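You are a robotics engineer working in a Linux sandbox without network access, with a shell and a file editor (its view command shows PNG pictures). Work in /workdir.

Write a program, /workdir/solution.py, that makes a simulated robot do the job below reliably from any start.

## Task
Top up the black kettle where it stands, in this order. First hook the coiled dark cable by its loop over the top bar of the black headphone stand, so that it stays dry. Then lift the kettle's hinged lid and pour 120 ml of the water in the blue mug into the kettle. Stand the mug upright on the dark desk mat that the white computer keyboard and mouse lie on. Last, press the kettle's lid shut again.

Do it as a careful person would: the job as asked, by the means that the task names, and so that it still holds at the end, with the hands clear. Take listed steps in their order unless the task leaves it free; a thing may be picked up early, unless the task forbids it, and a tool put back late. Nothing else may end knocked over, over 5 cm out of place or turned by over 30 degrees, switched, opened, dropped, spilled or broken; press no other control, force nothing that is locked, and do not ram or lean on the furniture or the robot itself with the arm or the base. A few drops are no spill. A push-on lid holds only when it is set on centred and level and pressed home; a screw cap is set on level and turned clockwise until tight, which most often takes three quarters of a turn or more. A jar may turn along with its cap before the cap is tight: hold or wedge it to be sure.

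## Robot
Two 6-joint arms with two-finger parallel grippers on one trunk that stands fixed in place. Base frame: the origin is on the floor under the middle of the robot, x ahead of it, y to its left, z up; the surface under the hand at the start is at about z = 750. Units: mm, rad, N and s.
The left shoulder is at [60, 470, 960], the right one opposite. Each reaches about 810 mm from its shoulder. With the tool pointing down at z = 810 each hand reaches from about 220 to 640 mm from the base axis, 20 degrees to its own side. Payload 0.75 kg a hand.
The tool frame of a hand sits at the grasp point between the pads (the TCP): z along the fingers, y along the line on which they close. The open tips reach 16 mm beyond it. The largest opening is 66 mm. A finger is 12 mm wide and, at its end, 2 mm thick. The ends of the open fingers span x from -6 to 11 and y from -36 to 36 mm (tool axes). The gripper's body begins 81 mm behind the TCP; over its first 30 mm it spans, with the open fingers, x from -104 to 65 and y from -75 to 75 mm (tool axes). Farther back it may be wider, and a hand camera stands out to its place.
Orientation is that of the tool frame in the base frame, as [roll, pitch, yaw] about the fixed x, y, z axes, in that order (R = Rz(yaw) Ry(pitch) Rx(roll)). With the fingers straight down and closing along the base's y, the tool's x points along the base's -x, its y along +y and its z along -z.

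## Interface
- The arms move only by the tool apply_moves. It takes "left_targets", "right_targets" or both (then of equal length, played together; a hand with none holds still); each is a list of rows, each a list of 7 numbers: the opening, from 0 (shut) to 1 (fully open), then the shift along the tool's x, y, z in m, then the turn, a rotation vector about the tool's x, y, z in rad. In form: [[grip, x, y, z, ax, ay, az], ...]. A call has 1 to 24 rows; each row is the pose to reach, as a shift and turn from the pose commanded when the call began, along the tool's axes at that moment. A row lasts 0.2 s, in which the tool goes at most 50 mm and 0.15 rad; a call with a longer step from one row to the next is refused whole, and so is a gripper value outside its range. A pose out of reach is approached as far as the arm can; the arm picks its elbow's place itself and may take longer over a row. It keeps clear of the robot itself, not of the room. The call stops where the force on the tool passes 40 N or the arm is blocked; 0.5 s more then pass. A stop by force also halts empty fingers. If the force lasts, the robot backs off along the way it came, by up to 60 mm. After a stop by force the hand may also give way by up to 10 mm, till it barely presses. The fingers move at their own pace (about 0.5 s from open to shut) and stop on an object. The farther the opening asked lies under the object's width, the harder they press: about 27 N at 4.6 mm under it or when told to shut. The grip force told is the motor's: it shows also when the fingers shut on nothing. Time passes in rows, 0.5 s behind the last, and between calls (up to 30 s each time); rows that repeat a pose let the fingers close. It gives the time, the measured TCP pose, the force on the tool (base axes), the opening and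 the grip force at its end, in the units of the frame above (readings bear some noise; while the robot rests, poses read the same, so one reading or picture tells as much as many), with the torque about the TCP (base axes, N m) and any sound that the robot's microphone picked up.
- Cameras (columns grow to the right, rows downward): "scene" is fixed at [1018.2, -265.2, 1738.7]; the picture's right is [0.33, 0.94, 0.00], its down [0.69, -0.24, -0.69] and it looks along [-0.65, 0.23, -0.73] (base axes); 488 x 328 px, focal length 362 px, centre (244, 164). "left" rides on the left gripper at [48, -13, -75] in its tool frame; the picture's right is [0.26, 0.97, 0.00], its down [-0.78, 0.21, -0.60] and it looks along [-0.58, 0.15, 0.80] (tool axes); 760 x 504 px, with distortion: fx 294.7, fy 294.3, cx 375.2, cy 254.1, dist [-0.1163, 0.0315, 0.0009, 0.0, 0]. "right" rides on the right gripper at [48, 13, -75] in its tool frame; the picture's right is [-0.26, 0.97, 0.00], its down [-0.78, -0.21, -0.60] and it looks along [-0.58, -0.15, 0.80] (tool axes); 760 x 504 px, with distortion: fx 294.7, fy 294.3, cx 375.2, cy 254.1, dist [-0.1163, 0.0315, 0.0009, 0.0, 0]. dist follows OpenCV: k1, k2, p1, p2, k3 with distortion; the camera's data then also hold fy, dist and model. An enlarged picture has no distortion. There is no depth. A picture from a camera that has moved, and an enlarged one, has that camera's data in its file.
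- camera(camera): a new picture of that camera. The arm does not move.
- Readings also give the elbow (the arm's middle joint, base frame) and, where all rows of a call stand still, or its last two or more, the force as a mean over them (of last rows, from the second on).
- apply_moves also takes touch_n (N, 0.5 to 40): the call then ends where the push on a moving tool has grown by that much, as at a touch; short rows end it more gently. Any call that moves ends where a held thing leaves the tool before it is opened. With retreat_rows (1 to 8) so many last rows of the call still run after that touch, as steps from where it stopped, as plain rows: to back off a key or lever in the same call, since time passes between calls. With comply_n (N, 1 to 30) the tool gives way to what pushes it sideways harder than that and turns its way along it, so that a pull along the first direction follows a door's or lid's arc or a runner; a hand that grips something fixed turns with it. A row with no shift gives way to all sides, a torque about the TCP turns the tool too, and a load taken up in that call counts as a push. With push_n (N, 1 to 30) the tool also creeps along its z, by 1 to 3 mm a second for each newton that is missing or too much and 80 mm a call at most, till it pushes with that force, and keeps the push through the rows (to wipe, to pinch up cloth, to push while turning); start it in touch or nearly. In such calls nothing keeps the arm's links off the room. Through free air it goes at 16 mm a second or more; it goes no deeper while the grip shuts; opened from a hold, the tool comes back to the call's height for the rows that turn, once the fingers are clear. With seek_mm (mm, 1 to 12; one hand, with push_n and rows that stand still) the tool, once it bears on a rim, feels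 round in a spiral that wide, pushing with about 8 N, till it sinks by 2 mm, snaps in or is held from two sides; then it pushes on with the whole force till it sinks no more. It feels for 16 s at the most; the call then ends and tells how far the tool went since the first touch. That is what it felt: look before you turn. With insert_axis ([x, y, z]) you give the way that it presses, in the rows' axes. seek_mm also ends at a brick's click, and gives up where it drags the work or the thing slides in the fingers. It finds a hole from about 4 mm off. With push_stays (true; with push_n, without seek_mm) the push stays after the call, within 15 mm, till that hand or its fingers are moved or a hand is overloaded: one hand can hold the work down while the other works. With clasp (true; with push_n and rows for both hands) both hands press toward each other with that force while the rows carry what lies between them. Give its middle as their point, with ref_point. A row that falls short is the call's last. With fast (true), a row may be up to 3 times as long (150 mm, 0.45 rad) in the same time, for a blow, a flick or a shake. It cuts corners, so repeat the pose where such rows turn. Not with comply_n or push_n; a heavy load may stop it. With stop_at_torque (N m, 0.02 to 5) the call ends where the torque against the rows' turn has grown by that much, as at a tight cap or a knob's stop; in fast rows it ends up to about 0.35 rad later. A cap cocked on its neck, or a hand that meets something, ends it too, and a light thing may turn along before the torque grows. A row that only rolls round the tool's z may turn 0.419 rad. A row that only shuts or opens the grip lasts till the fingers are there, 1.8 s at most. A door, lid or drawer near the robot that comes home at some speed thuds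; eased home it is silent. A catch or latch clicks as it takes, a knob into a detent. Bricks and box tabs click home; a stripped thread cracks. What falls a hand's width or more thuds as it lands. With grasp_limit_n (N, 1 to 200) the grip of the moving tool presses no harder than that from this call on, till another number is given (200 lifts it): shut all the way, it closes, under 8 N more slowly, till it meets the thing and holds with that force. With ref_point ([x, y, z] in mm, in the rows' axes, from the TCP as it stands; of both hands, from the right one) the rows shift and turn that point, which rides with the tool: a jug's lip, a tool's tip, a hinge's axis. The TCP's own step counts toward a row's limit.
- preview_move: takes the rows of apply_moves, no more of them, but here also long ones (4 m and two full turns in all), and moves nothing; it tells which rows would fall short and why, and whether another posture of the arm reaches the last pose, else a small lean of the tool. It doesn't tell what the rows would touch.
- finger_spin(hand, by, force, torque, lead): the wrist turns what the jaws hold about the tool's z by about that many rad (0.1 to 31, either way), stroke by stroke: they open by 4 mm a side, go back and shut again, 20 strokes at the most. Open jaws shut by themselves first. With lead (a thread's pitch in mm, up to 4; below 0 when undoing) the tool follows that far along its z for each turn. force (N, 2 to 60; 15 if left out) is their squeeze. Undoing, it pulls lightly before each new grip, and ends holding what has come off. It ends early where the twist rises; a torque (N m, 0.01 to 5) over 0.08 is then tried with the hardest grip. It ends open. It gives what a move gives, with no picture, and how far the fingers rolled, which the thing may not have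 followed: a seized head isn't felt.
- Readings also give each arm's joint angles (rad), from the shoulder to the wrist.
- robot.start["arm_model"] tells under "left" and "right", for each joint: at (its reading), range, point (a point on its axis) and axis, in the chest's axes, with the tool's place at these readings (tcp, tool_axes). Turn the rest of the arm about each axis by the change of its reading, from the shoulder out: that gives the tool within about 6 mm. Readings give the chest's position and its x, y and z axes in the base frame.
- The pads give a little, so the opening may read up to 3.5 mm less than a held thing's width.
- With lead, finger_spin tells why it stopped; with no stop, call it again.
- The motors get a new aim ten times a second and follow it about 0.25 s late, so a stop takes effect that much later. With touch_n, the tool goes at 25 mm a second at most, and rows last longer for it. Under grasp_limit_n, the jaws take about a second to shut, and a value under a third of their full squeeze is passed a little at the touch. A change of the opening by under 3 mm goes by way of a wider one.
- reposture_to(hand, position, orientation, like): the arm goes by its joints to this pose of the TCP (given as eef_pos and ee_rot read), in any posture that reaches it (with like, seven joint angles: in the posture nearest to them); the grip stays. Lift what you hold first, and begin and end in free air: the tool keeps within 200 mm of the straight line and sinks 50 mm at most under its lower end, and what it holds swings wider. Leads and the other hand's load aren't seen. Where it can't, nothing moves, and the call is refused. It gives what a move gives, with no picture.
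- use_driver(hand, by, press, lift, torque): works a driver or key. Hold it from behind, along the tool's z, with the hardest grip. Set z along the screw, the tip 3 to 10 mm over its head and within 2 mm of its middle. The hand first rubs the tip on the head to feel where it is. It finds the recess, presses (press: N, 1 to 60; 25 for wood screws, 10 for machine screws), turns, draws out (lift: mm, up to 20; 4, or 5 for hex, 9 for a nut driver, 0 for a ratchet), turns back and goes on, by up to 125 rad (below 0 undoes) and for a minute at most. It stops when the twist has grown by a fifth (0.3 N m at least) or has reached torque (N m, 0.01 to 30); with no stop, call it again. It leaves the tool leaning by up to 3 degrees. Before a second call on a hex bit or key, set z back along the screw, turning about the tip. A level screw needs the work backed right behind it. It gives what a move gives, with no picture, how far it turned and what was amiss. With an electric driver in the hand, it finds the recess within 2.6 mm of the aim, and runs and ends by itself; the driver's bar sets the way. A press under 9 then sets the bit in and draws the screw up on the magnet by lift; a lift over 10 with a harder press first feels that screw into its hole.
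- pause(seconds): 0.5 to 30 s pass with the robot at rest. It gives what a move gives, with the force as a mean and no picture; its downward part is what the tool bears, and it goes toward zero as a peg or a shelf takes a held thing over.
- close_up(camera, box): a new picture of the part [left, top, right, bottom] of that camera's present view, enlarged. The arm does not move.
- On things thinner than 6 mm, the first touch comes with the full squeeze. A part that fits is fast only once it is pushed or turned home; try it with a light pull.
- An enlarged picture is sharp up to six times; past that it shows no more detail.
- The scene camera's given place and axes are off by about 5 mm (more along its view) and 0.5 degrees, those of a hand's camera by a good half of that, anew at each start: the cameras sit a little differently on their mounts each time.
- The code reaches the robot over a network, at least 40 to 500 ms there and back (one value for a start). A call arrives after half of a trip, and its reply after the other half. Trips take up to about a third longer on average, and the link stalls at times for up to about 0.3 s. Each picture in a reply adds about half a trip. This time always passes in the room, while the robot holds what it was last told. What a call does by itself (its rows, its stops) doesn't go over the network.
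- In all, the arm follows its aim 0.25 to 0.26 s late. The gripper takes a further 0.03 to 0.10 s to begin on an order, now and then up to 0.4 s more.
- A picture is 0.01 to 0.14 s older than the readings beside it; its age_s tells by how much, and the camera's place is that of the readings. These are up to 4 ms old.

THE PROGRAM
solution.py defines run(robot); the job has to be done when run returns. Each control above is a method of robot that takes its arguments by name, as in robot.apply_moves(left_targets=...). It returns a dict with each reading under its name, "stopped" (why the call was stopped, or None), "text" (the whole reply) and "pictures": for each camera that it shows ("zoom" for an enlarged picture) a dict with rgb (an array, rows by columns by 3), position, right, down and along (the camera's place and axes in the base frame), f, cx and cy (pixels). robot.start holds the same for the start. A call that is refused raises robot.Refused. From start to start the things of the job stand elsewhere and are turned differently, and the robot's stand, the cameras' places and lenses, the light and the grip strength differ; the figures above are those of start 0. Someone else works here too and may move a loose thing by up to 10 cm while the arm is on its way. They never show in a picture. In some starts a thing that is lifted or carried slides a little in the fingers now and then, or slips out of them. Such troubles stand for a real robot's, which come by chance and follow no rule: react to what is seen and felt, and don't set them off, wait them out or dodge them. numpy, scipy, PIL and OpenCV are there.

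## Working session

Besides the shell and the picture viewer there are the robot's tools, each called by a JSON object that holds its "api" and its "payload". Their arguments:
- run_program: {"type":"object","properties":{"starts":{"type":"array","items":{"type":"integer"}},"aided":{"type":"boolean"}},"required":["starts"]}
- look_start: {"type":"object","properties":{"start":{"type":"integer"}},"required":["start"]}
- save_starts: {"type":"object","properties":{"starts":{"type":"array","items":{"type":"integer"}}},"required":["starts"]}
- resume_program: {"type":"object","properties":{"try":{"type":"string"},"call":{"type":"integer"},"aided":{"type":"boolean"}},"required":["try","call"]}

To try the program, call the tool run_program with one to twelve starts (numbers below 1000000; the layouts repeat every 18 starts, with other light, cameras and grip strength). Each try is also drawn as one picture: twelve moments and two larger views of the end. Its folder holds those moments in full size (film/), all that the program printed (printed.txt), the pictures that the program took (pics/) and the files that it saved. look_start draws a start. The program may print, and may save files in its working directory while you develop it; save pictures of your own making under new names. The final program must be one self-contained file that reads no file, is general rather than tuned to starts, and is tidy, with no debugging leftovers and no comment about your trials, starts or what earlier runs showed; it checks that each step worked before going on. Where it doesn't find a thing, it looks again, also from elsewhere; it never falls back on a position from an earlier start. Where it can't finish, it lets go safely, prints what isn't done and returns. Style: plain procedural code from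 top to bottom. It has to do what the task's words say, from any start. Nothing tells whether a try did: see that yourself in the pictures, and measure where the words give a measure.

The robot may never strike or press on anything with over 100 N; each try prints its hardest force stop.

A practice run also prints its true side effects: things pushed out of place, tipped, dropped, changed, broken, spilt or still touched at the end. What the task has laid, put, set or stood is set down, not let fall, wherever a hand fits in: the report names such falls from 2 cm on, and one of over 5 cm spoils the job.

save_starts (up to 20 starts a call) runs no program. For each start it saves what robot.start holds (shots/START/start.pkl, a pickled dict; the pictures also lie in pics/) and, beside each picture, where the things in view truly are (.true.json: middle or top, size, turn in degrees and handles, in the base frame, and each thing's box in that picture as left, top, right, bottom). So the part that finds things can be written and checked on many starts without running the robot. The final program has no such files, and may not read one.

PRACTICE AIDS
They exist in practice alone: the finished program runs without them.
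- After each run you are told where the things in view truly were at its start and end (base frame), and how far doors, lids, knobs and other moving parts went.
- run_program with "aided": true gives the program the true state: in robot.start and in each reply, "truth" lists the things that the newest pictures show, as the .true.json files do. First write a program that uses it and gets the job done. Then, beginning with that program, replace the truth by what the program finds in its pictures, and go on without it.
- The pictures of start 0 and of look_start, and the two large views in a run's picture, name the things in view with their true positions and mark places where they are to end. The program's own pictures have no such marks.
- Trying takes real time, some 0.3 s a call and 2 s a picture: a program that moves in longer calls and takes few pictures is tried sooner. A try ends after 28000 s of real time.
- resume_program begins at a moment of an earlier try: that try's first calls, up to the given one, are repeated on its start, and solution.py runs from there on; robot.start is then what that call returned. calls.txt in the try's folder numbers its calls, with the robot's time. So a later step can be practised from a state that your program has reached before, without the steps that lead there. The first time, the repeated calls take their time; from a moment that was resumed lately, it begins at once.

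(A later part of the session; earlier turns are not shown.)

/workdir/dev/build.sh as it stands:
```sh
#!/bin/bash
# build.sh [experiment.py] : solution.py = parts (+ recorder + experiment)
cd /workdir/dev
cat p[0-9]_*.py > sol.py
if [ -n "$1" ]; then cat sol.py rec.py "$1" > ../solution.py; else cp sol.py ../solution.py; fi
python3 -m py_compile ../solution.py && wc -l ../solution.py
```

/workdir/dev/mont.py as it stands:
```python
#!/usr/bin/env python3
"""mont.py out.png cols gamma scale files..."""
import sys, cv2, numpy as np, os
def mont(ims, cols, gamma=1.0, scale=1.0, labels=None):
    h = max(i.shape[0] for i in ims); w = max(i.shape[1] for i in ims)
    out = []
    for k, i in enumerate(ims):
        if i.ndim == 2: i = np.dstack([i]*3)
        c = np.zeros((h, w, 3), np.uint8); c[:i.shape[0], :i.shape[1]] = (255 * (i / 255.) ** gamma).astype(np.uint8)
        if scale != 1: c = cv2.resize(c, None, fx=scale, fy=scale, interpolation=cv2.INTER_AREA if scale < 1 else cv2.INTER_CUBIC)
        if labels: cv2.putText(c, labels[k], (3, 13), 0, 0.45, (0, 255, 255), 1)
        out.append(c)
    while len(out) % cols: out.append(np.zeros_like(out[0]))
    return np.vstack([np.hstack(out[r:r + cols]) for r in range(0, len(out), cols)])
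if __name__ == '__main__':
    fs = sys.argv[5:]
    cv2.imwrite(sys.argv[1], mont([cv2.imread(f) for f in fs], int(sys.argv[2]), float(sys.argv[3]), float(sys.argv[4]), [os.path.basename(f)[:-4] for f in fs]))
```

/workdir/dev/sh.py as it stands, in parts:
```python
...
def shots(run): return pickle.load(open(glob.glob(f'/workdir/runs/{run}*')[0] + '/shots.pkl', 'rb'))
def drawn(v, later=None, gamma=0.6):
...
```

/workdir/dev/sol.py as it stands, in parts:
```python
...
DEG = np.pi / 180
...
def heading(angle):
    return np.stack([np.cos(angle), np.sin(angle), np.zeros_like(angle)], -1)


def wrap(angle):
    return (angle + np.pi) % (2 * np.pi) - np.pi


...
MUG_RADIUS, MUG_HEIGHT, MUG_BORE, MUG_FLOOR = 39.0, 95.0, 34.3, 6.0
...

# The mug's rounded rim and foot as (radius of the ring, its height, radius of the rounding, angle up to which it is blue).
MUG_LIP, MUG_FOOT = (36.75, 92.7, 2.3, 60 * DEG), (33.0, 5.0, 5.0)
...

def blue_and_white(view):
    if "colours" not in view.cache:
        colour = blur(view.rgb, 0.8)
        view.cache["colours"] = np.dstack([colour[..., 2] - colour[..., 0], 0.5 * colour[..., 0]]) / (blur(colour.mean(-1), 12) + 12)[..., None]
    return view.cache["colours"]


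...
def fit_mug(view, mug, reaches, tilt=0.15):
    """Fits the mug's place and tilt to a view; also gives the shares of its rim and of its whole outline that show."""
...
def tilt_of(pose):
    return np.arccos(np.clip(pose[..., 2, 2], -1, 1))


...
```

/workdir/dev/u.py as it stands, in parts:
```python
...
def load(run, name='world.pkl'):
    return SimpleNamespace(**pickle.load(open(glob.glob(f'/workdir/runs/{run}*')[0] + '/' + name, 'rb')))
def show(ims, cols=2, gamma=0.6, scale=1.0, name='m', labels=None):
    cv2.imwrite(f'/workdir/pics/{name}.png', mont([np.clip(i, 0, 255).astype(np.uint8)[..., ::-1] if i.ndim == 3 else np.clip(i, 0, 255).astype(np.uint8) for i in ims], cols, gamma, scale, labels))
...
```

```bash
cd /workdir/dev; cat rec.py e6.py u.py pr.sh lay.py t41.py; ls /workdir/runs
```

```text
# ======================= development only
import pickle, time, sys, traceback
np.set_printoptions(suppress=True, linewidth=200, precision=2)
class Recorder:
    def __init__(self, robot):
        self.robot, self.start, self.Refused, self.log = robot, robot.start, robot.Refused, []
        self.truth = {}
        self.keep('start', {}, robot.start)
    def keep(self, name, kw, r):
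        self.last = {**self.__dict__.get('last', {}), **r}
        for t in r.get('truth', []): self.truth[t['name'] + (' top' if 'top' in t else '')] = t
        self.log.append((name, kw, {k: v for k, v in r.items() if k not in ('pictures', 'scene', 'left', 'right', 'zoom')},
                         {c: {k: v for k, v in p.items() if k != 'rgb'} for c, p in r.get('pictures', {}).items()}))
    def __getattr__(self, name):
        def call(**kw):
            r = getattr(self.robot, name)(**kw)
            self.keep(name, kw, r)
            if r.get('stopped'): print('  STOP call', len(self.log) - 1, r['stopped'])
            for line in r['text'].split('\n'):
                if 'sound' in line or 'hear' in line: print('  SOUND call', len(self.log) - 1, line)
            return r
        return call
    def save(self):
        pickle.dump(self.log, open('log.pkl', 'wb'))
def dump_world(w, name):
    d = {k: v for k, v in vars(w).items() if k != 'robot'}
    for v in w.views: v.cache = {}
    pickle.dump(d, open(name, 'wb'))
def truth_pose(robot, name):
    key = {'cable': 'coiled cable', 'stand': 'headphone stand top', 'lid': 'kettle lid'}.get(name, name)
    t = robot.truth.get(key)
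    return {k: v for k, v in t.items() if k in ('centre', 'top', 'yaw', 'tilt', 'now', 'foot_top_z', 'pivot') or k not in ('name', 'size', 'box', 'handles', 'moves', 'axis', 'shut_open')} if t else None
def status(w, arm, label, *names):
    r = w.robot.last; h = arm.hand
    print(f'[{len(w.robot.log) - 1}]', label, 't', r.get('time'), 'tcp', tool_now(arm)[:3, 3], 'F', r.get(h + '_force'), 'T', r.get(h + '_wrist_torque'), 'w', arm.width, r.get(h + '_finger_force'), *[truth_pose(w.robot, n) for n in names])
def checkpoint(w, name):
    print('CHECKPOINT', name, 'call', len(w.robot.log) - 1)
    w.truth = w.robot.truth
    dump_world(w, name + '.pkl')
def restore(robot, path):
    w = SimpleNamespace(**pickle.load(open(path, 'rb'))); w.robot = robot
    robot.truth.update({k: v for k, v in w.truth.items() if k not in robot.truth})
    return w
def xyyaw(p): return np.array([p[0, 3], p[1, 3], np.arctan2(p[1, 0], p[0, 0]) / DEG])
def traced(name, show=None):
    f = globals()[name]
    def g(*a, **k):
        t0 = time.process_time(); r = f(*a, **k)
        print('  ' * 2, f'[{len(ROBOT.log) - 1}] {name}', *[x for x in a if isinstance(x, (str, float, int))], *[x.hand for x in a if hasattr(x, 'hand')], '->', show(r, *a, **k) if show else r, f'({time.process_time() - t0:.1f}s)')
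        return r
    globals()[name] = g
def tr(name):
    t = truth_pose(ROBOT, name)
    return t and {k: t[k] for k in ('centre', 'top', 'yaw', 'tilt', 'now') if k in t}
def sup(w, name, view): return round(support([view], parts_of(w, name, w.things[name]), blockers_for(w, name), 1.5), 2)
def trace_all():
    traced('confirm', lambda r, w, name, view: (r, sup(w, name, view), xyyaw(w.things[name]), round(w.things[name][2, 3], 1), tr(name)))
    traced('search', lambda r, w, name, *a: (r[0] is not None and xyyaw(r[0]), round(r[1], 2), tr(name)))
    traced('calibrate'); traced('find_mat', lambda r, w: r and (r.edge, r.inward, r.ends))
    traced('travel'); traced('watch', lambda r, *a, **k: r is not None)
    traced('glide', lambda r, w, arm, poses, *a, **k: (r, 'off', tool_now(arm)[:3, 3] - np.reshape(poses, (-1, 4, 4))[-1][:3, 3], 'F', ROBOT.last.get(arm.hand + '_force'), 'w', arm.width))
    traced('grip'); traced('hanging_support'); traced('gauge'); traced('water_level', lambda r, *a: np.array(r))
    traced('fit_mug', lambda r, view, *a: (view.camera, round(view.f), round(tilt_of(r[0]) / DEG, 1), np.array(r[1:])))
    traced('seat_cable', lambda r, arm, view: (r, round(support([view], [(CABLE, view.tool @ arm.load.pose)], (), 1.5), 2), arm.load.pose[:3, 3], arm.load.pose[:3, 2], tr('cable')))
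    traced('seat_mug', lambda r, w, arm: (r, round(tilt_of(w.things['mug']) / DEG, 1), placed(arm.load.pose, np.array([[0, 0, 95.]]))[0].round(), arm.load.pose[:3, 2], 'w', arm.width, 'bend', round((arm.motors[2] - arm.crank) / DEG), 'F', round(np.linalg.norm(ROBOT.last[arm.hand + '_force'])), tr('mug')))
    traced('fit_kettle', lambda r, w, view: (r, sup(w, 'kettle', view), xyyaw(w.things['kettle']), round(w.lid / DEG, 1), tr('lid')))
    traced('pourings', lambda r, *a: (round(r[0].max(), 2), r[1][r[0].argmax()] / [DEG, DEG, 1])); traced('settings', lambda r, *a: (round(r[0].max(), 2), xyyaw(r[1][r[0].argmax()]))); traced('swings', lambda r, *a: (round(r[0], 2), r[1] is not None and r[1] / DEG))
    traced('plan_cable', lambda r, *a: r is not None and r[:3, 2])
    traced('over_kettle', lambda r, *a: r is not None)
    for name in ('take_mug', 'pour', 'set_mug'):
        def after(f, name=name):
            def g(w, *a):
                r = f(w, *a); checkpoint(w, name); return r
            return g
        globals()[name] = after(globals()[name])
    traced('tilt_to_keep', lambda r, *a: round(r / DEG, 1))
    f = globals()['take']
    def keep(w, *a):
        v = f(w, *a); v.call = len(ROBOT.log) - 1; SHOTS.append(v); v.things = dict(w.things); v.lid = w.lid
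        v.loads = {h: arm.load and (arm.load.name, arm.load.pose) for h, arm in w.arms.items()}
        return v
    globals()['take'] = keep
SHOTS = []
def run(robot):
    global ROBOT
    robot = ROBOT = Recorder(robot)
    trace_all()
    sys.stdout = open('trace.txt', 'w', buffering=1)
    w = restore(robot, RESUME) if RESUME else make_world(robot)
    try:
        for step in STEPS:
            print('==', step); globals()[step](w)
            if step != 'survey': checkpoint(w, step)
    except Exception:
        traceback.print_exc(file=sys.stdout); checkpoint(w, 'fail')
    finally:
        robot.save(); sys.stdout.close(); sys.stdout = sys.__stdout__
        print(''.join(l for l in open('trace.txt') if l.startswith(('poured', 'Runtime', 'Refused')) or 'Error' in l))
        for v in SHOTS: v.cache = {}
        pickle.dump([v for v in SHOTS if not any(v is u for u in w.views)], open('shots.pkl', 'wb'))
import pickle, sys, os, glob, time, json
from sol import *
from mont import mont
np.set_printoptions(suppress=True, linewidth=200, precision=2)
def load(run, name='world.pkl'):
    return SimpleNamespace(**pickle.load(open(glob.glob(f'/workdir/runs/{run}*')[0] + '/' + name, 'rb')))
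def show(ims, cols=2, gamma=0.6, scale=1.0, name='m', labels=None):
    cv2.imwrite(f'/workdir/pics/{name}.png', mont([np.clip(i, 0, 255).astype(np.uint8)[..., ::-1] if i.ndim == 3 else np.clip(i, 0, 255).astype(np.uint8) for i in ims], cols, gamma, scale, labels))
def dots(view, pts, colour=(0, 255, 0), im=None, r=0):
    im = view.rgb.copy() if im is None else im
    px, seen = project(view, np.reshape(pts, (-1, 3)))
    for u, v in px[seen]:
        if r: cv2.circle(im, (int(round(u)), int(round(v))), r, colour, -1)
        else: im[int(round(v)), int(round(u))] = colour
    return im
def plane(view, origin, a, b, ra, rb, res=0.4, tick=20, gamma=0.55):
    """picture on the plane origin + s*a + t*b; s to the right, t up"""
    s = np.arange(ra[0], ra[1], res); t = np.arange(rb[1], rb[0], -res)
    P = origin + s[None, :, None] * a + t[:, None, None] * b
    px, seen = project(view, P)
    im = (255 * (sample(view.rgb, px) / 255.) ** gamma * seen[..., None]).astype(np.uint8)
    ov = im.copy()
    for v in range(int(np.ceil(ra[0] / tick)) * tick, int(ra[1]), tick):
        x = int(round((v - ra[0]) / res)); cv2.line(ov, (x, 0), (x, len(t)), (0, 255, 255), 1); cv2.putText(im, str(v), (x + 1, len(t) - 3), 0, 0.35, (255, 255, 0), 1)
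    for v in range(int(np.ceil(rb[0] / tick)) * tick, int(rb[1]), tick):
        y = int(round((rb[1] - v) / res)); cv2.line(ov, (0, y), (len(s), y), (0, 255, 255), 1); cv2.putText(im, str(v), (1, y - 2), 0, 0.35, (255, 255, 0), 1)
    return cv2.addWeighted(im, 0.8, ov, 0.2, 0)
def true_poses(tr):
    out = {}
    def at(p, yaw): return shift(p[0], p[1], DESK) @ turn(Z, yaw * DEG)
    if 'kettle' in tr:
        out['kettle'] = at(tr['kettle']['centre'], tr['kettle']['yaw']) @ shift(-31.5, 0, 0)
    if 'mug' in tr:
        out['mug'] = at(tr['mug']['centre'], tr['mug']['yaw'])
    if 'coiled cable' in tr:
        out['cable'] = at(tr['coiled cable']['centre'], tr['coiled cable']['yaw'])
    if 'headphone stand top' in tr:
        out['stand'] = at(tr['headphone stand top']['top'], tr['headphone stand top']['yaw'] - 90)
    return out
def draw(view, parts, blockers=(), gamma=0.6, colour=(0, 255, 0)):
    im = (255 * (view.rgb / 255.) ** gamma).astype(np.uint8)
    for shape, pose in parts:
        for u, v in visible_outline(view, shape, pose, blockers)[1]: cv2.circle(im, (int(round(u)), int(round(v))), 1, colour, -1)
    return im
def xyyaw(p): return np.array([p[0, 3], p[1, 3], np.arctan2(p[1, 0], p[0, 0]) / DEG])
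OFF = {'kettle': 0, 'mug': -19, 'stand': -10.5, 'cable': -22}
def truth_of(tr): return {k: p @ shift(OFF[k], 0, 0) for k, p in true_poses(tr).items()}
def at_shot(run, ckpt, call):
    """world as it was at one of the program's pictures"""
    w = load(run, ckpt + '.pkl')
    S = pickle.load(open(glob.glob(f'/workdir/runs/{run}*')[0] + '/shots.pkl', 'rb'))
    L = pickle.load(open(glob.glob(f'/workdir/runs/{run}*')[0] + '/log.pkl', 'rb'))
    v = next(v for v in S if v.call == call)
    w.things, w.lid = dict(v.things), v.lid
    for h, arm in w.arms.items():
        arm.load = v.loads[h] and SimpleNamespace(name=v.loads[h][0], pose=v.loads[h][1])
        if arm.load: arm.opening = 0
    for e in L[:call + 1]: note(w, e[2])
    return w, v
#!/bin/bash
d=$(ls -d /workdir/runs/$1*); f=$d/trace.txt; [ -f $f ] || f=$d/printed.txt
sed -E "s/np\.float64\(([^)]*)\)/\1/g; s/array\(//g; s/\]\)/]/g; s/np\.True_/T/g; s/np\.False_/F/g; s/ +/ /g; s/\.0([],}])/\1/g; s/'//g; s/ \(0\.[0-9]s\)//; s/\(the readings are from.*measured one//; s/the force on the tool passed its limit/force/; s/([0-9]{2,}\.[0-9])[0-9]*/\1/g; s/centre: //; s/yaw: //; s/tilt: /t/; s/None, off, //; s/, / /g; s/\[ /[/g" $f | cut -c1-200
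from u import *
BASE_MAT = load('017_start0', 'open_lid.pkl').mat
def layout(n):
    start = pickle.load(open(f'/workdir/shots/{n}/start.pkl', 'rb'))
    tr = {}
    for f in glob.glob(f'/workdir/shots/{n}/pics/*.true.json'):
        for t in json.load(open(f))['things']: tr[t['name'] + (' top' if 'top' in t else '')] = t
    w = make_world(SimpleNamespace(start=start))
    w.things = truth_of(tr)
    if 'desk mat' in tr:
        c = tr['desk mat']['centre']
        m = BASE_MAT; d = np.array([c[0] - 716, c[1] - 305, 0])
        edge = m.edge + d; along = edge @ np.cross(Z, m.inward)
        w.mat = SimpleNamespace(edge=m.edge + d * X, inward=m.inward, ends=(m.ends[0] + d[1], m.ends[1]), clutter=ndimage.shift(m.clutter, d[:2] / CELL, order=0, mode='nearest'))
    p = start['pictures']['scene']; w.eye = np.array(p['position'])
    for arm in w.arms.values():
        arm.motors = rest_joints(arm); arm.read = tool_at(arm, arm.motors)
    w.truth = tr
    return w
if __name__ == '__main__':
    for n in range(18):
        w = layout(n)
        print(n, {k: xyyaw(p).round().astype(int).tolist() for k, p in w.things.items()}, w.mat and (w.mat.edge[0].round(), w.mat.ends), w.eye)
from lay import *
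import sol
def prep(n):
    w = layout(n); w.lid = LID_OPEN; w.whole['scene'] = SimpleNamespace(pose=shift(w.eye)); del w.things['cable']
    return w
def describe(w, arm, k):
    hold = rim_holds(21 * DEG)[k]
    (v,), (c,) = pourings(w, arm, hold[None], 400)
    if not np.isfinite(v): return 'none'
    tool = inverse(hold); mugs = pouring(w.things['kettle'], c, POUR_TILTS)
    q, room = joint_path(arm, mugs @ tool); load = SimpleNamespace(name='mug', pose=hold)
    aside = wrap(c[1] - np.arctan2(tool[1, 3], tool[0, 3]) - np.pi)
    return f"v {v:.2f} side {np.sign(hold[1,3]):.0f} tow {c[0]/DEG:.0f} aside {aside/DEG:.0f} least {c[2]:.0f} bend {(q[:,2].min()-arm.crank)/DEG:.0f} pitch {q[:,4].min()/DEG:.0f} room {room/DEG:.0f} clr {clearance(w, arm, q, 14, touched=['kettle'], load=load).min():.0f} hid {hidden_share(w, arm, q[-2], mugs[-2]):.2f}"
if __name__ == '__main__':
  if os.environ.get('LEAN'): sol.RIM_LEAN = float(os.environ['LEAN']) * DEG
  for n in map(int, sys.argv[1:]):
    w = prep(n); t0 = time.time()
    near, ways = nearest_arm(w, "mug"), []
    for arm in w.arms.values():
        ends = toward_mat(w, arm)
        p = pourings(w, arm, rim_holds(21 * DEG), 150)[0]; s = settings(w, arm, rim_holds(), ends)
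        uses = p + s[0]
        d = takings(w, arm, w.things["mug"]) + uses
        ways.append((d.max(), arm.hand, 'direct', d.argmax(), s[1][d.argmax()][:2, 3].round()))
        places = relays(w, arm, uses)
        s2 = settings(w, near, rim_holds(), places)
        worth = takings(w, near, w.things["mug"]) + s2[0]
        at = s2[1][worth.argmax()]
        k = (takings(w, arm, at) + uses).argmax() if np.isfinite(worth.max()) else 0
        ways.append((worth.max() - 0.6, arm.hand, at[:2, 3].round(), k, s[1][k][:2, 3].round()))
    best = max(ways, key=lambda x: x[0])
    print(n, [round(float(x[0]), 1) for x in ways], best[1], best[2], '->', best[4], describe(w, w.arms[best[1]], best[3]), f'{time.time() - t0:.0f}s', flush=True)
002_start0
003_start4
003_start7
004_start0
004_start15
005_start0
006_start0
007_start0
008_start0
009_start0
010_start0
011_start0
012_start0
013_start2
014_start2
015_start2
016_start2
017_start0
017_start17
017_start7
018_start17
019_start17
020_start17
```

```bash
cd /workdir/dev; ./pr.sh 020_start17; cat /workdir/runs/020_start17/calls.txt | sed -n 95,135p | cut -c1-160; ls /workdir/runs/020_start17; cat x1.py
```

```text
== top_up
 [1] travel 45 left -> True
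 [2] watch 90 left -> True
 [2] fit_mug 0.002 -> (left 295 0 [0.93 0.64])
 [2] confirm mug -> (T 0.57 [368.8 308.8 70.3] 753 {[375 329 797] 71 t0})
 [3] fit_mug 0.03 -> (left 521 0.4 [0.93 0.75])
 [3] water_level -> [55.7 0.44]
 [3] gauge left -> 183.6
 [3] tilt_to_keep 183.6 -> 49.5
 [3] tilt_to_keep 63.6 -> 70.8
 [3] settings right -> (-0.8 [553.0 -95.1 20. ])
 [3] pourings 150 left -> (-2.32 [192.  -63.7 80. ]) (1.9s)
 [3] settings left -> (-0 [601.3 443.9 -100. ])
 [3] settings left -> (-2.32 [315.7 179.8 20. ])
 [3] settings left -> (-0 [602.5 503.9  160. ])
 [3] pourings 150 right -> (-0.32 [184.  175.7 30. ]) (4.5s)
 [3] settings right -> (-0.8 [553.0 -95.1 20. ])
 [3] settings left -> (-2.41 [256.8 91.0 40. ])
 [4] travel right -> True
 [5] travel 45 left -> True
 [6] watch 150 left -> True
 [6] fit_kettle -> (True 0.58 [350.9 -54.1 106.1] 81.1 {[339 -3 1006] now: 81.7})
 [7] travel left -> True
 [8] fit_mug 0.002 -> (left 295 0 [0.73 0.63])
 [8] confirm mug -> (T 0.58 [368.2  308.8 70.2] 753.4 {[375 329 797] 71 t0})
 [9] glide 10 left -> ([0.67 0.69 1.35] F [2 -1.5 5.5] w 43.8)
 [10] fit_mug 0.002 -> (left 295 0 [0.72 0.53])
 [10] confirm mug -> (T 0.55 [369.0 309.4 70.2] 752.5 {[375 329 797] 71 t0})
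 [11] glide 10 left -> ([0.2  1.35 -0.5 ] F [0.3 -1.1 4.8] w 43.8)
 [12] grip 0 left -> 7.4
 [13] glide 4 left -> ([-0.12 0.44 -4.47] F [0.4 -0.3 -14.9] w 7.3)
 [15] fit_mug -> (scene 2289 3 [0.6  0.78])
 [15] fit_mug 0.003 -> (left 295 3 [0.46 0.27])
 [15] seat_mug left -> (True 3 [6. 35. -12.] [0.44 0.03 -0.9 ] w 7.3 bend 91 F 15 {[371 334 810] 76 t3})
 [16] glide 8 left -> ([0.64 -1.49 -0.6 ] F [5.7 -4.8 -11.5] w 7.3)
 [18] fit_mug -> (scene 2232 0.4 [0.63 0.78])
 [18] fit_mug 0.003 -> (left 295 0.4 [0.46 0.26])
 [18] seat_mug left -> (True 0.4 [6. 35. -12.] [0.44 0.03 -0.9 ] w 7.3 bend 91 F 14 {[374 331 849] 75 t0})
CHECKPOINT take_mug call 18
 [18] pourings 400 left -> (-1.77 [200.  -63.2 105. ])
 [23] fit_mug -> (scene 1631 33.1 [0.81 0.81])
 [23] fit_mug 0.003 -> (left 295 33.1 [0.39 0.29])
 [23] seat_mug left -> (True 33.1 [7. 36. -8.] [0.28 0.01 -0.96] w 5.5 bend 46 F 18 {[552 49 999] -52 t34})
 [24] fit_kettle -> (True 0.67 [356.3 -57.6 107.1] 79.6 {[339 -3 1006] now: 81.7})
 [24] pourings 400 left -> (-2.85 [184.  -68.2 80. ])
 [29] fit_mug -> (scene 1671 41.2 [0.26 0.57])
 [29] fit_mug 0.003 -> (left 295 41.2 [0.47 0.28])
 [29] seat_mug left -> (True 41.2 [7. 35. -9.] [0.28 -0.01 -0.96] w 5.5 bend 43 F 19 {[434 -73 1015] -91 t42})
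 [30] fit_kettle -> (True 0.58 [356.2 -57.5 107.6] 81.7 {[339 -3 1006] now: 81.7})
 [30] over_kettle left -> True (1.6s)
 [31] glide 5 left -> ([-1.24 0.01 -0.06] F [-10.4 25.5 -12] w 5.5)
 [36] fit_mug -> (scene 1650 61.3 [0.28 0.44])
 [36] fit_mug 0.003 -> (left 295 61.3 [0.49 0.33])
 [36] seat_mug left -> (True 61.3 [8. 37. -7.] [0.3  -0.04 -0.95] w 5.3 bend 56 F 27 {[438 -74 1027] -88 t63})
 [40] fit_mug -> (scene 1635 68.3 [0.36 0.5 ])
 [40] fit_mug 0.003 -> (left 295 68.3 [0.34 0.22])
 [40] seat_mug left -> (True 68.3 [9. 36. -8.] [0.29 -0.05 -0.95] w 5.3 bend 61 F 24 {[434 -72 1046] -88 t71})
 [44] fit_mug -> (scene 1625 71.4 [0.37 0.51])
 [44] fit_mug 0.003 -> (left 295 71.4 [0.48 0.27])
 [44] seat_mug left -> (True 71.4 [8. 36. -8.] [0.29 -0.04 -0.96] w 5.3 bend 61 F 6 {[433 -72 1053] -88 t73})
CHECKPOINT pour call 45
 [45] settings left -> (-0 [598.8 323.9 -40. ])
 [48] travel 18 left -> True (2.8s)
 [50] fit_mug -> (scene 1896 1.9 [0.83 0.84])
 [50] fit_mug 0.003 -> (left 295 1.9 [0.47 0.37])
 [50] seat_mug left -> (True 1.9 [9. 35. -10.] [0.28 -0.01 -0.96] w 5.3 bend 66 F 19 {[613 321 864] -23 t1})
 [51] glide 8 left -> ([-0.6  1.19 0.82] F [2.8 -1.5 3.3] w 5.3)
 [53] fit_mug -> (scene 1966 0.4 [0.83 0.84])
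 [53] fit_mug 0.003 -> (left 295 0.3 [0.47 0.36])
 [53] seat_mug left -> (True 0.3 [9. 35. -10.] [0.28 -0.01 -0.96] w 5.3 bend 70 F 5 {[612 321 812] -23 t0})
 [54] glide 2.5 left -> ([1.88 1.43 10.7] F [-2 -0.2 14.8] w 5.3)
 [55] grip 44.0 left -> 44.6
 [56] glide 8 left -> ([2.03 0.1  1.73] F [0 -1.2 -8.5] w 44.6)
CHECKPOINT set_mug call 56
 [57] travel 45 left -> True
 [58] watch 90 left -> True
 [58] fit_mug 0.002 -> (left 295 0 [0.94 0.67])
 [58] confirm mug -> (T 0.51 [599.0 324.8 -41.3] 756.5 {[614 321 800] -23 t0})
 [59] fit_mug 0.03 -> (left 744 0.6 [0.93 0.71])
 [59] water_level -> [19.8 0.29]
 [59] gauge left -> 51.2
poured 132 ml
CHECKPOINT top_up call 59
== mug_to_mat
CHECKPOINT mug_to_mat call 59
== shut_lid
 [59] swings 1.4258257605188187 0.0 left -> (-0.28 [345. 12. 42.])
 [59] swings 1.4258257605188187 0.0 right -> (-1 [90. 60. 30.])
 [60] travel right -> True
 [64] travel left -> True
 [65] confirm kettle -> (T 0.66 [346.6 -56.6  101.7] 751.7 {[342 -26 848] 101 t0})
 [66] glide 10 left -> ([-0.45 0.29 1.54] F [-8.8 8.6 2.6] w 48.2)
 [67] confirm kettle -> (T 0.68 [346.4 -57.0 101.0] 751.8 {[342 -26 848] 101 t0})
 [68] glide 10 left -> ([-0.65 -0.47 0.82] F [-6.9 10.9 2.2] w 48.2)
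 [69] grip 0 left -> 21.4
 [73] glide 8 left -> ([-0.1  -2.35 6.46] F [-10.8 13 0.1] w 21.1)
 SOUND call 74 heard: click
 [74] grip 48.0 left -> 48.2
 [75] glide 10 left -> ([0.88 -0.59 -0.6 ] F [12 -17.2 -0.2] w 48.2)
 [76] travel 45 left -> True
 [77] watch 150 left -> True
 [77] fit_kettle -> (True 0.66 [346.6 -58.3  100.0] 3.7 {[347 -53 949] now: -0})
 [79] travel right -> True
 [80] confirm kettle -> (T 0.65 [348.9 -60.7 100.7] 752.9 {[342 -26 848] 101 t0})
 [81] glide 10 right -> ([0.17 0.23 0.05] F [1.4 0.8 6.8] w 0.2)
 [82] confirm kettle -> (T 0.62 [348.8 -60.7 99.9] 752.7 {[342 -26 848] 101 t0})
 [83] glide 10 right -> ([-0.62 0.58 -0.26] F [1.7 0.3 6.6] w 0.2)
 [84] glide 2 right -> ([0.57 0.89 9.45] F [6.2 2.3 19.3] w 0.2)
 [85] glide 10 right -> ([0.31 -0.58 -2.31] F [1 0.2 -8.5] w 0.2)
 [86] travel 45 right -> True
 [87] watch 150 right -> True
 [87] fit_kettle -> (True 0.63 [348.8 -60.6 101.1] 1.1 {[347 -53 949] now: -0})
 [89] travel right -> True
CHECKPOINT shut_lid call 89
95 256.7 s apply_moves
96 257.1 s camera
97 257.7 s close_up
98 263.3 s apply_moves
99 267.8 s apply_moves
100 272.3 s apply_moves
101 272.8 s camera
102 273.4 s close_up
103 274.0 s close_up
104 279.2 s apply_moves
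105 283.8 s apply_moves
106 288.5 s apply_moves
107 288.9 s camera
108 289.5 s close_up
109 290.1 s close_up
110 291.8 s apply_moves
111 294.2 s pause
112 296.1 s apply_moves
113 297.9 s pause
114 298.3 s camera
115 298.8 s close_up
116 300.2 s apply_moves
117 302.0 s pause
118 302.4 s camera
119 303.0 s close_up
120 304.4 s apply_moves
121 306.2 s pause
122 306.6 s camera
123 307.1 s close_up
124 309.1 s apply_moves
125 316.3 s apply_moves
126 320.8 s apply_moves
127 325.3 s apply_moves
128 325.7 s camera
129 326.2 s close_up
130 329.6 s apply_moves
131 330.0 s camera
132 330.5 s close_up
133 334.7 s apply_moves
134 336.4 s apply_moves
135 340.1 s apply_moves
calls.txt
film
film.png
log.pkl
mug_to_mat.pkl
pics
pour.pkl
printed.txt
set_mug.pkl
shots.pkl
shut_lid.pkl
solution.py
take_mug.pkl
top_up.pkl
trace.txt
_pouring = pouring
def pouring(kettle, choices, tilts): return _pouring(shift(40, 230, -40) @ kettle, choices, tilts)
def desk_pour(w):
    arm = w.arms['left']
    print('held', water_held(w, arm))
    pour(w, arm, 180, 60)
    set_mug(w, arm, on_mat(w))
    for e in range(3):
        print(gauge(w, arm)); rest(w, arm)
```

```bash
cd /workdir/dev; cat sh.py sv.py; cat t48.py; python3 - <<'E'
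from u import *
for run,ck,calls in (('020_start17','top_up',None),):
    S = pickle.load(open(glob.glob(f'/workdir/runs/{run}*')[0] + '/shots.pkl', 'rb'))
    print([(v.call, v.camera, round(v.f)) for v in S])
E
```

```text
#!/usr/bin/env python3
"""sh.py run call... : the program's views with the things drawn in"""
from u import *
def shots(run): return pickle.load(open(glob.glob(f'/workdir/runs/{run}*')[0] + '/shots.pkl', 'rb'))
def drawn(v, later=None, gamma=0.6):
    src = later or v
    parts = []
    held = [l[0] for l in src.loads.values() if l]
    for n, p in src.things.items():
        if n not in held: parts.append((SHAPES[n], p))
    if 'kettle' in src.things: parts.append((LID, lid_pose(src.things['kettle'], src.lid)))
    if v.camera != 'scene' and src.loads[v.camera]: parts.append((SHAPES[src.loads[v.camera][0]], v.tool @ src.loads[v.camera][1]))
    im = (255 * (v.rgb / 255.) ** gamma).astype(np.uint8)
    for shape, pose in parts:
        for u_, v_ in visible_outline(v, shape, pose)[1]: im[int(round(v_)), int(round(u_))] = (0, 255, 0)
    return im
if __name__ == '__main__':
    S = shots(sys.argv[1]); calls = list(map(int, sys.argv[2:]))
    ims = [drawn(v, S[min(k + 1, len(S) - 1)] if os.environ.get('LATER') else None) for k, v in enumerate(S) if v.call in calls]
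    n = len(ims)
    show(ims, 2 if n <= 4 else 3, 1.0, 1.0 if n <= 4 else 0.72, labels=[str(v.call) for v in S if v.call in calls])
"""sv.py run call... : views with the fitted mug outline"""
from sh import *
S = shots(sys.argv[1]); ims = []; lab = []
for k, v in enumerate(S):
    if v.call in map(int, sys.argv[2:]):
        v.cache = {}
        im = (255 * (v.rgb / 255.) ** 0.7).astype(np.uint8)
        if v.camera == 'scene' and v.f > 1300 and any(v.loads.values()):
            h = next(h for h in v.loads if v.loads[h]); guess = S[k - 1].tool @ v.loads[h][1]
            mug, rim, share = fit_mug(v, guess, (20, 12, 6, 3, 1.5, 1))
            im = dots(v, placed(mug, mug_edges(placed(inverse(mug), v.pose[None, :3, 3])[0])[0]), (255, 0, 0), im)
            for u_, v_ in mug_matches(v, MUG, mug, 1.5, ())[1]:
                if 0 <= v_ < im.shape[0] - 1 and 0 <= u_ < im.shape[1] - 1: im[int(round(v_)), int(round(u_))] = (0, 255, 0)
            print(v.call, tilt_of(mug) / DEG, rim, share)
        ims.append(cv2.resize(im, (600, 400), interpolation=cv2.INTER_AREA if im.shape[1] > 600 else cv2.INTER_CUBIC)); lab.append(str(v.call))
show(ims, 2 if len(ims) <= 4 else 3, 1.0, 1.0 if len(ims) <= 4 else 0.85, labels=lab)
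from sh import *
L = pickle.load(open(glob.glob(f'/workdir/runs/020*')[0] + '/log.pkl', 'rb'))
ims = []
for call in (18, 23, 29, 36, 40, 44, 50, 53):
    w, v = at_shot('020', 'pour', call); arm = w.arms['left']
    S = shots('020'); k = [u.call for u in S].index(call)
    hold = S[k + 1].loads['left'][1] if S[k + 1].loads['left'] else arm.load.pose
    mug = tool_now(arm) @ hold
    t = [t for t in L[call][2]['truth'] if t['name'] == 'mug'][0]
    v.cache = {}; sm = fit_mug(v, mug, (20, 12, 6, 3, 1.5, 1))[0]
    c = np.array([[19, 0, 47.5]])
    print(call, 'hand est - true', placed(mug, c)[0] - t['centre'], 'scene est - true', placed(sm, c)[0] - t['centre'], 'handle', placed(mug, np.array([[73, 0, 54.]]))[0] - t['handles'][0])
    if call in (30, 40):
        im = (255 * (v.rgb / 255.) ** 0.6).astype(np.uint8)
        for b in np.vstack([arm_balls(arm, joints_now(arm)), carried(tool_now(arm), finger_balls(5.3))]):
            p, s = project(v, b[None, :3]); cv2.circle(im, tuple(np.round(p[0]).astype(int)), int(b[3] * v.f / np.linalg.norm(b[:3] - v.pose[:3, 3])), (0, 255, 0), 1)
        im = dots(v, placed(lid_pose(w.things['kettle'], w.lid), LID.points), (255, 0, 0), im)
        ims.append(im); ims.append((255 * (v.rgb / 255.) ** 0.6).astype(np.uint8))
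show(ims, 2, 1.0, 1.5)
[(2, 'left', 295), (3, 'left', 521), (6, 'left', 295), (8, 'left', 295), (10, 'left', 295), (14, 'left', 295), (15, 'scene', 2289), (17, 'left', 295), (18, 'scene', 2232), (22, 'left', 295), (23, 'scene', 1631), (24, 'scene', 955), (28, 'left', 295), (29, 'scene', 1671), (30, 'scene', 955), (35, 'left', 295), (36, 'scene', 1650), (39, 'left', 295), (40, 'scene', 1635), (43, 'left', 295), (44, 'scene', 1625), (49, 'left', 295), (50, 'scene', 1896), (52, 'left', 295), (53, 'scene', 1966), (58, 'left', 295), (59, 'left', 744), (65, 'left', 295), (67, 'left', 295), (77, 'left', 295), (80, 'right', 295), (82, 'right', 295), (87, 'right', 295)]
```

```bash
cd /workdir/dev; python3 - <<'E'
from sh import *
S = shots('020')
ims=[]
for v in S:
    if v.call in (6,24,30,65):
        v.cache={}
        ims.append(cv2.resize(drawn(v), (760,504), interpolation=cv2.INTER_CUBIC))
show(ims,2,1.0,1.0)
E
```

```text
(no output)
```

View /workdir/pics/m.png

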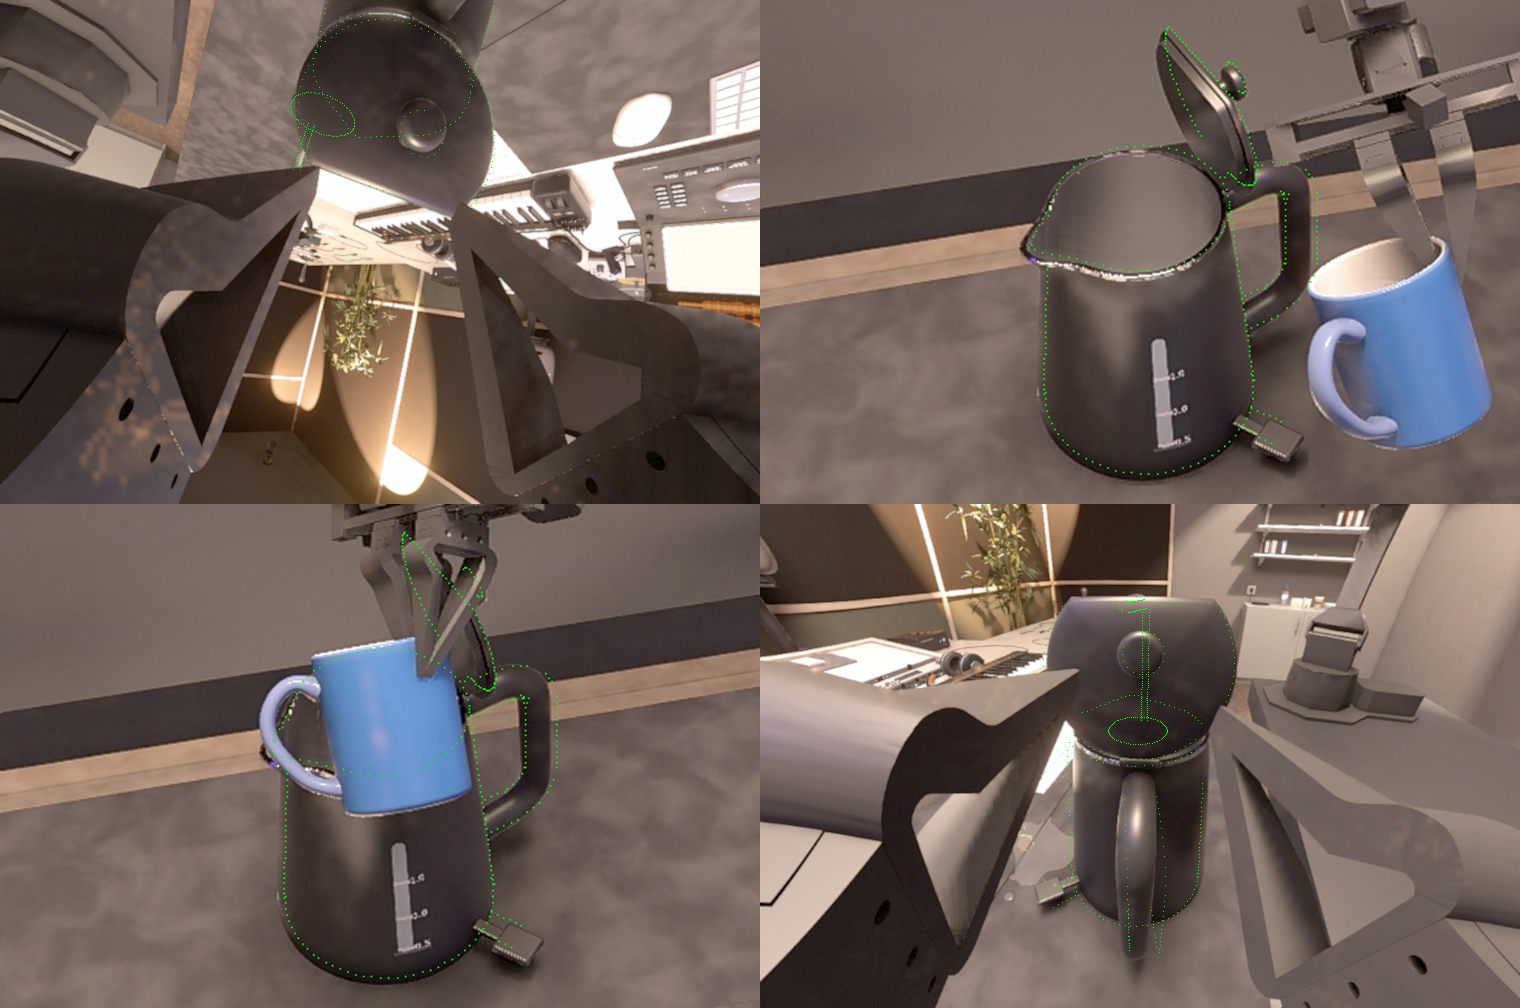

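```bash
cd /workdir/dev; python3 sv.py 020 23 29 36 44
```

```text
23 33.085030760558425 0.8083333333333333 0.8076923076923077
29 41.151381288097774 0.25833333333333336 0.573076923076923
36 61.281025651423676 0.2833333333333333 0.4423076923076923
44 71.40915714205028 0.36666666666666664 0.5115384615384615
```

View /workdir/pics/m.png

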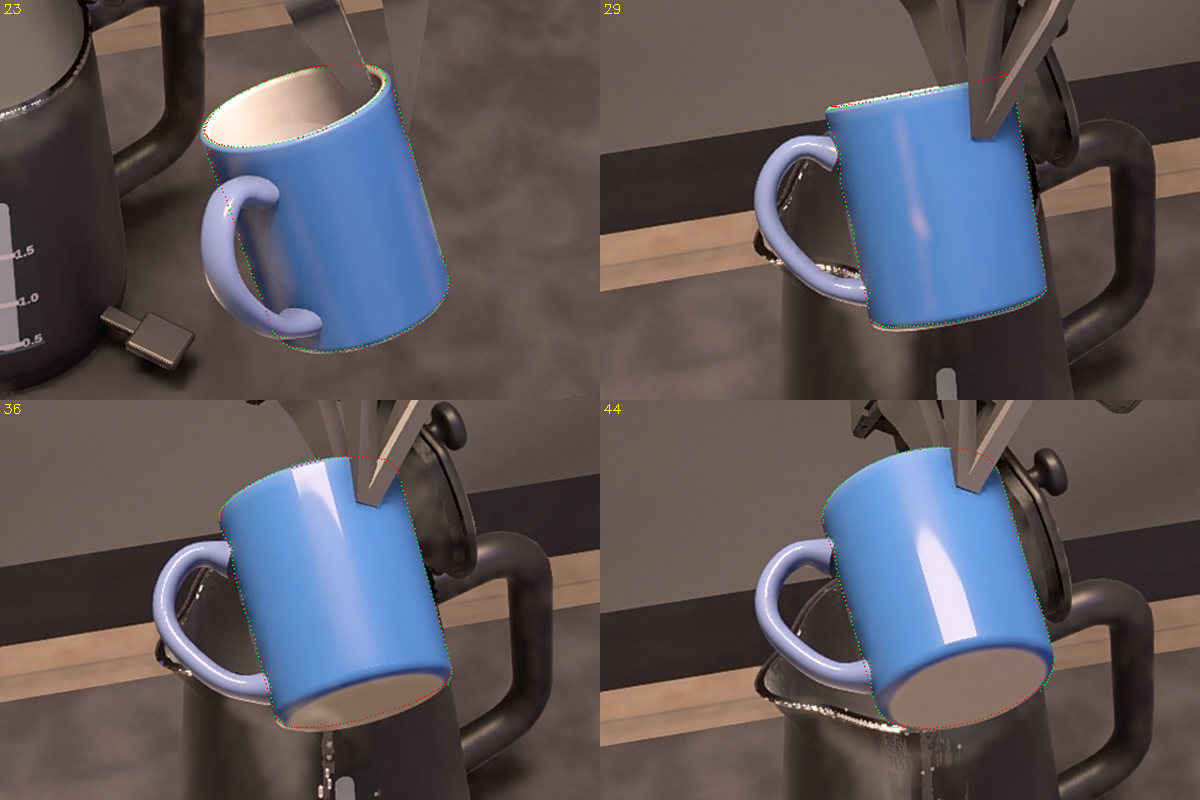

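```bash
cd /workdir/dev; python3 - <<'E'
import re
s = open('p3_things.py').read()
old = s[s.index("# The mug's rounded rim and foot as"):s.index("def blue_and_white")]
new = '''# The mug's rounded lip and foot: the ring's radius and height, the rounding's radius and the angle up to which it is blue.
MUG_LIP, MUG_FOOT, MUG_TAPER = (36.75, 92.7, 2.3, 60 * DEG), (33.0, 5.0, 5.0, 70 * DEG), 0.012


def mug_edges(eye):
    """The mug's outline for an eye, in its own axes: points, directions, ways across, and where blue lies behind and white ahead."""
    out, edges = heading(np.arange(0, 360, 3) * DEG), []
    for up, (ring, height, rounding, glaze) in ((1, MUG_LIP), (-1, MUG_FOOT)):
        toward = wrap(np.arctan2(up * (eye[2] - height), out @ eye - ring) - glaze)
        span = np.arccos(np.minimum(rounding / np.hypot(eye[2] - height, out @ eye - ring), 1))
        angle = glaze + np.clip(0, toward - span, toward + span)
        shown = (angle > 0) & ((angle <= glaze) | (up > 0 and eye[2] > MUG_HEIGHT + 0.1 * np.linalg.norm(eye)))
        normal, side = np.cos(angle)[:, None] * out + up * np.sin(angle)[:, None] * Z, np.sign(glaze - angle)
        across = up * np.cross(normal, np.cross(Z, out)) * (side == 0)[:, None] + side[:, None] * normal
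        edges.append(np.column_stack([ring * out + height * Z + rounding * normal, np.cross(Z, out), across, side >= 0, side <= 0])[shown])
    if np.hypot(*eye[:2]) > 1.2 * MUG_RADIUS:
        for side in heading(np.arctan2(eye[1], eye[0]) + np.array([-1, 1]) * np.arccos(MUG_RADIUS / np.hypot(*eye[:2]))):
            edges.append([(*(MUG_RADIUS - MUG_TAPER * (MUG_LIP[1] - z)) * side[:2], z, *Z, *side, 1, 0) for z in range(8, 90, 2)])
    return np.split(np.vstack(edges), [3, 6, 9, 10], axis=1)


'''
s = s.replace(old, new)
open('p3_things.py','w').write(s)
E
./build.sh
cat > t49.py <<'E'
from sh import *
import sol
data=[]
for run in ('020','019','018'):
    try: S = shots(run)
    except Exception: continue
    L = pickle.load(open(glob.glob(f'/workdir/runs/{run}*')[0] + '/log.pkl', 'rb'))
    for k,v in enumerate(S):
        if v.camera=='scene' and v.f>1300 and any(l and l[0]=='mug' for l in v.loads.values()):
            h = next(h for h in v.loads if v.loads[h]); v.cache={}
            t = [t for t in L[v.call][2].get('truth',[]) if t['name']=='mug']
            if t and S[k-1].camera==h: data.append((run,v,S[k-1].tool @ v.loads[h][1], t[0]))
print([ (r,v.call,t['tilt']) for r,v,g,t in data])
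for foot in [(33,5,5,50),(33,5,5,60),(33,5,5,70),(33,5,5,80),(34,4,4,60),(33.5,4.5,4.5,45)]:
    sol.MUG_FOOT=(*foot[:3],foot[3]*DEG)
    out=[]
    for r,v,g,t in data:
        m,rim,sh=fit_mug(v,g,(20,12,6,3,1.5,1))
        out.append((tilt_of(m)/DEG-t['tilt'],sh))
    out=np.array(out); print(foot, out[:,0].round(1), out[:,1].mean().round(3))
E
python3 t49.py
```

```text
1804 ../solution.py
[('020', 15, 3), ('020', 18, 0), ('020', 23, 34), ('020', 29, 42), ('020', 36, 63), ('020', 40, 71), ('020', 44, 73), ('020', 50, 1), ('020', 53, 0), ('018', 15, 2)]
(33, 5, 5, 50) [-0.   0.4 -0.9 -0.5 -3.2 -5.  -4.5  0.9  0.4  0.9] 0.723
(33, 5, 5, 60) [-0.   0.4 -0.9 -0.6 -2.3 -4.1 -3.6  0.9  0.4  0.9] 0.733
(33, 5, 5, 70) [-0.   0.4 -0.9 -0.6 -1.  -2.  -1.7  0.9  0.4  0.9] 0.771
(33, 5, 5, 80) [-0.   0.4 -0.9 -1.   0.1 -1.2 -0.9  0.9  0.4  0.9] 0.81
(34, 4, 4, 60) [ 0.3  0.5 -1.1 -1.2 -2.1 -4.5 -3.8  1.1  0.6  1.2] 0.724
(33.5, 4.5, 4.5, 45) [ 0.2  0.4 -1.  -0.6 -3.6 -5.2 -4.7  1.   0.5  1.1] 0.717
```

```bash
cd /workdir/dev; sed -i 's/^for foot in .*/for foot in [(33,5,5,80),(33,5,5,86),(33,5,5,89),(32.5,5.5,5.5,85),(33.5,4.5,4.5,85),(34,4,4,85),(34,4.5,4,85),(33,5.5,5,85),(33,4.5,5,85)]:/' t49.py; python3 t49.py; python3 - <<'E'
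import pickle,glob
L = pickle.load(open(glob.glob(f'/workdir/runs/020*')[0] + '/log.pkl', 'rb'))
for c in (23,29,36): print([t for t in L[c][2]['truth'] if t['name']=='mug'])
E
```

```text
[('020', 15, 3), ('020', 18, 0), ('020', 23, 34), ('020', 29, 42), ('020', 36, 63), ('020', 40, 71), ('020', 44, 73), ('020', 50, 1), ('020', 53, 0), ('018', 15, 2)]
(33, 5, 5, 80) [-0.   0.4 -0.9 -1.   0.1 -1.2 -0.9  0.9  0.4  0.9] 0.81
(33, 5, 5, 86) [-0.   0.4 -0.9 -0.8  0.4 -0.8 -0.5  0.9  0.4  0.9] 0.821
(33, 5, 5, 89) [-0.   0.4 -0.9 -0.8  0.6 -0.5 -0.2  0.9  0.4  0.9] 0.821
(32.5, 5.5, 5.5, 85) [-0.2  0.4 -0.9 -0.5  0.6 -0.4 -0.1  0.8  0.2  0.8] 0.822
(33.5, 4.5, 4.5, 85) [ 0.2  0.4 -1.  -1.1  0.1 -1.2 -1.   1.   0.5  1.1] 0.807
(34, 4, 4, 85) [ 0.3  0.5 -1.1 -1.4 -0.1 -1.6 -1.3  1.1  0.6  1.2] 0.788
(34, 4.5, 4, 85) [ 0.1  0.4 -0.9 -0.8 -0.2 -1.8 -1.5  0.9  0.5  1. ] 0.789
(33, 5.5, 5, 85) [-0.2  0.4 -0.8 -0.2  0.3 -1.  -0.7  0.8  0.2  0.7] 0.823
(33, 4.5, 5, 85) [ 0.2  0.5 -1.1 -1.4  0.4 -0.8 -0.5  1.   0.5  1.1] 0.817
[{'name': 'mug', 'centre': [552.0, 49.0, 999.0], 'size': [116.0, 78.0, 95.0], 'yaw': -52.0, 'tilt': 34, 'foot_top_z': [929.0, 1070.0], 'handles': [[580.0, 6.0, 1016.0]]}]
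[{'name': 'mug', 'centre': [434.0, -73.0, 1015.0], 'size': [116.0, 78.0, 95.0], 'yaw': -91.0, 'tilt': 42, 'foot_top_z': [950.0, 1080.0], 'handles': [[428.0, -127.0, 1018.0]]}]
[{'name': 'mug', 'centre': [438.0, -74.0, 1027.0], 'size': [116.0, 78.0, 95.0], 'yaw': -88.0, 'tilt': 63, 'foot_top_z': [966.0, 1089.0], 'handles': [[432.0, -128.0, 1026.0]]}]
```

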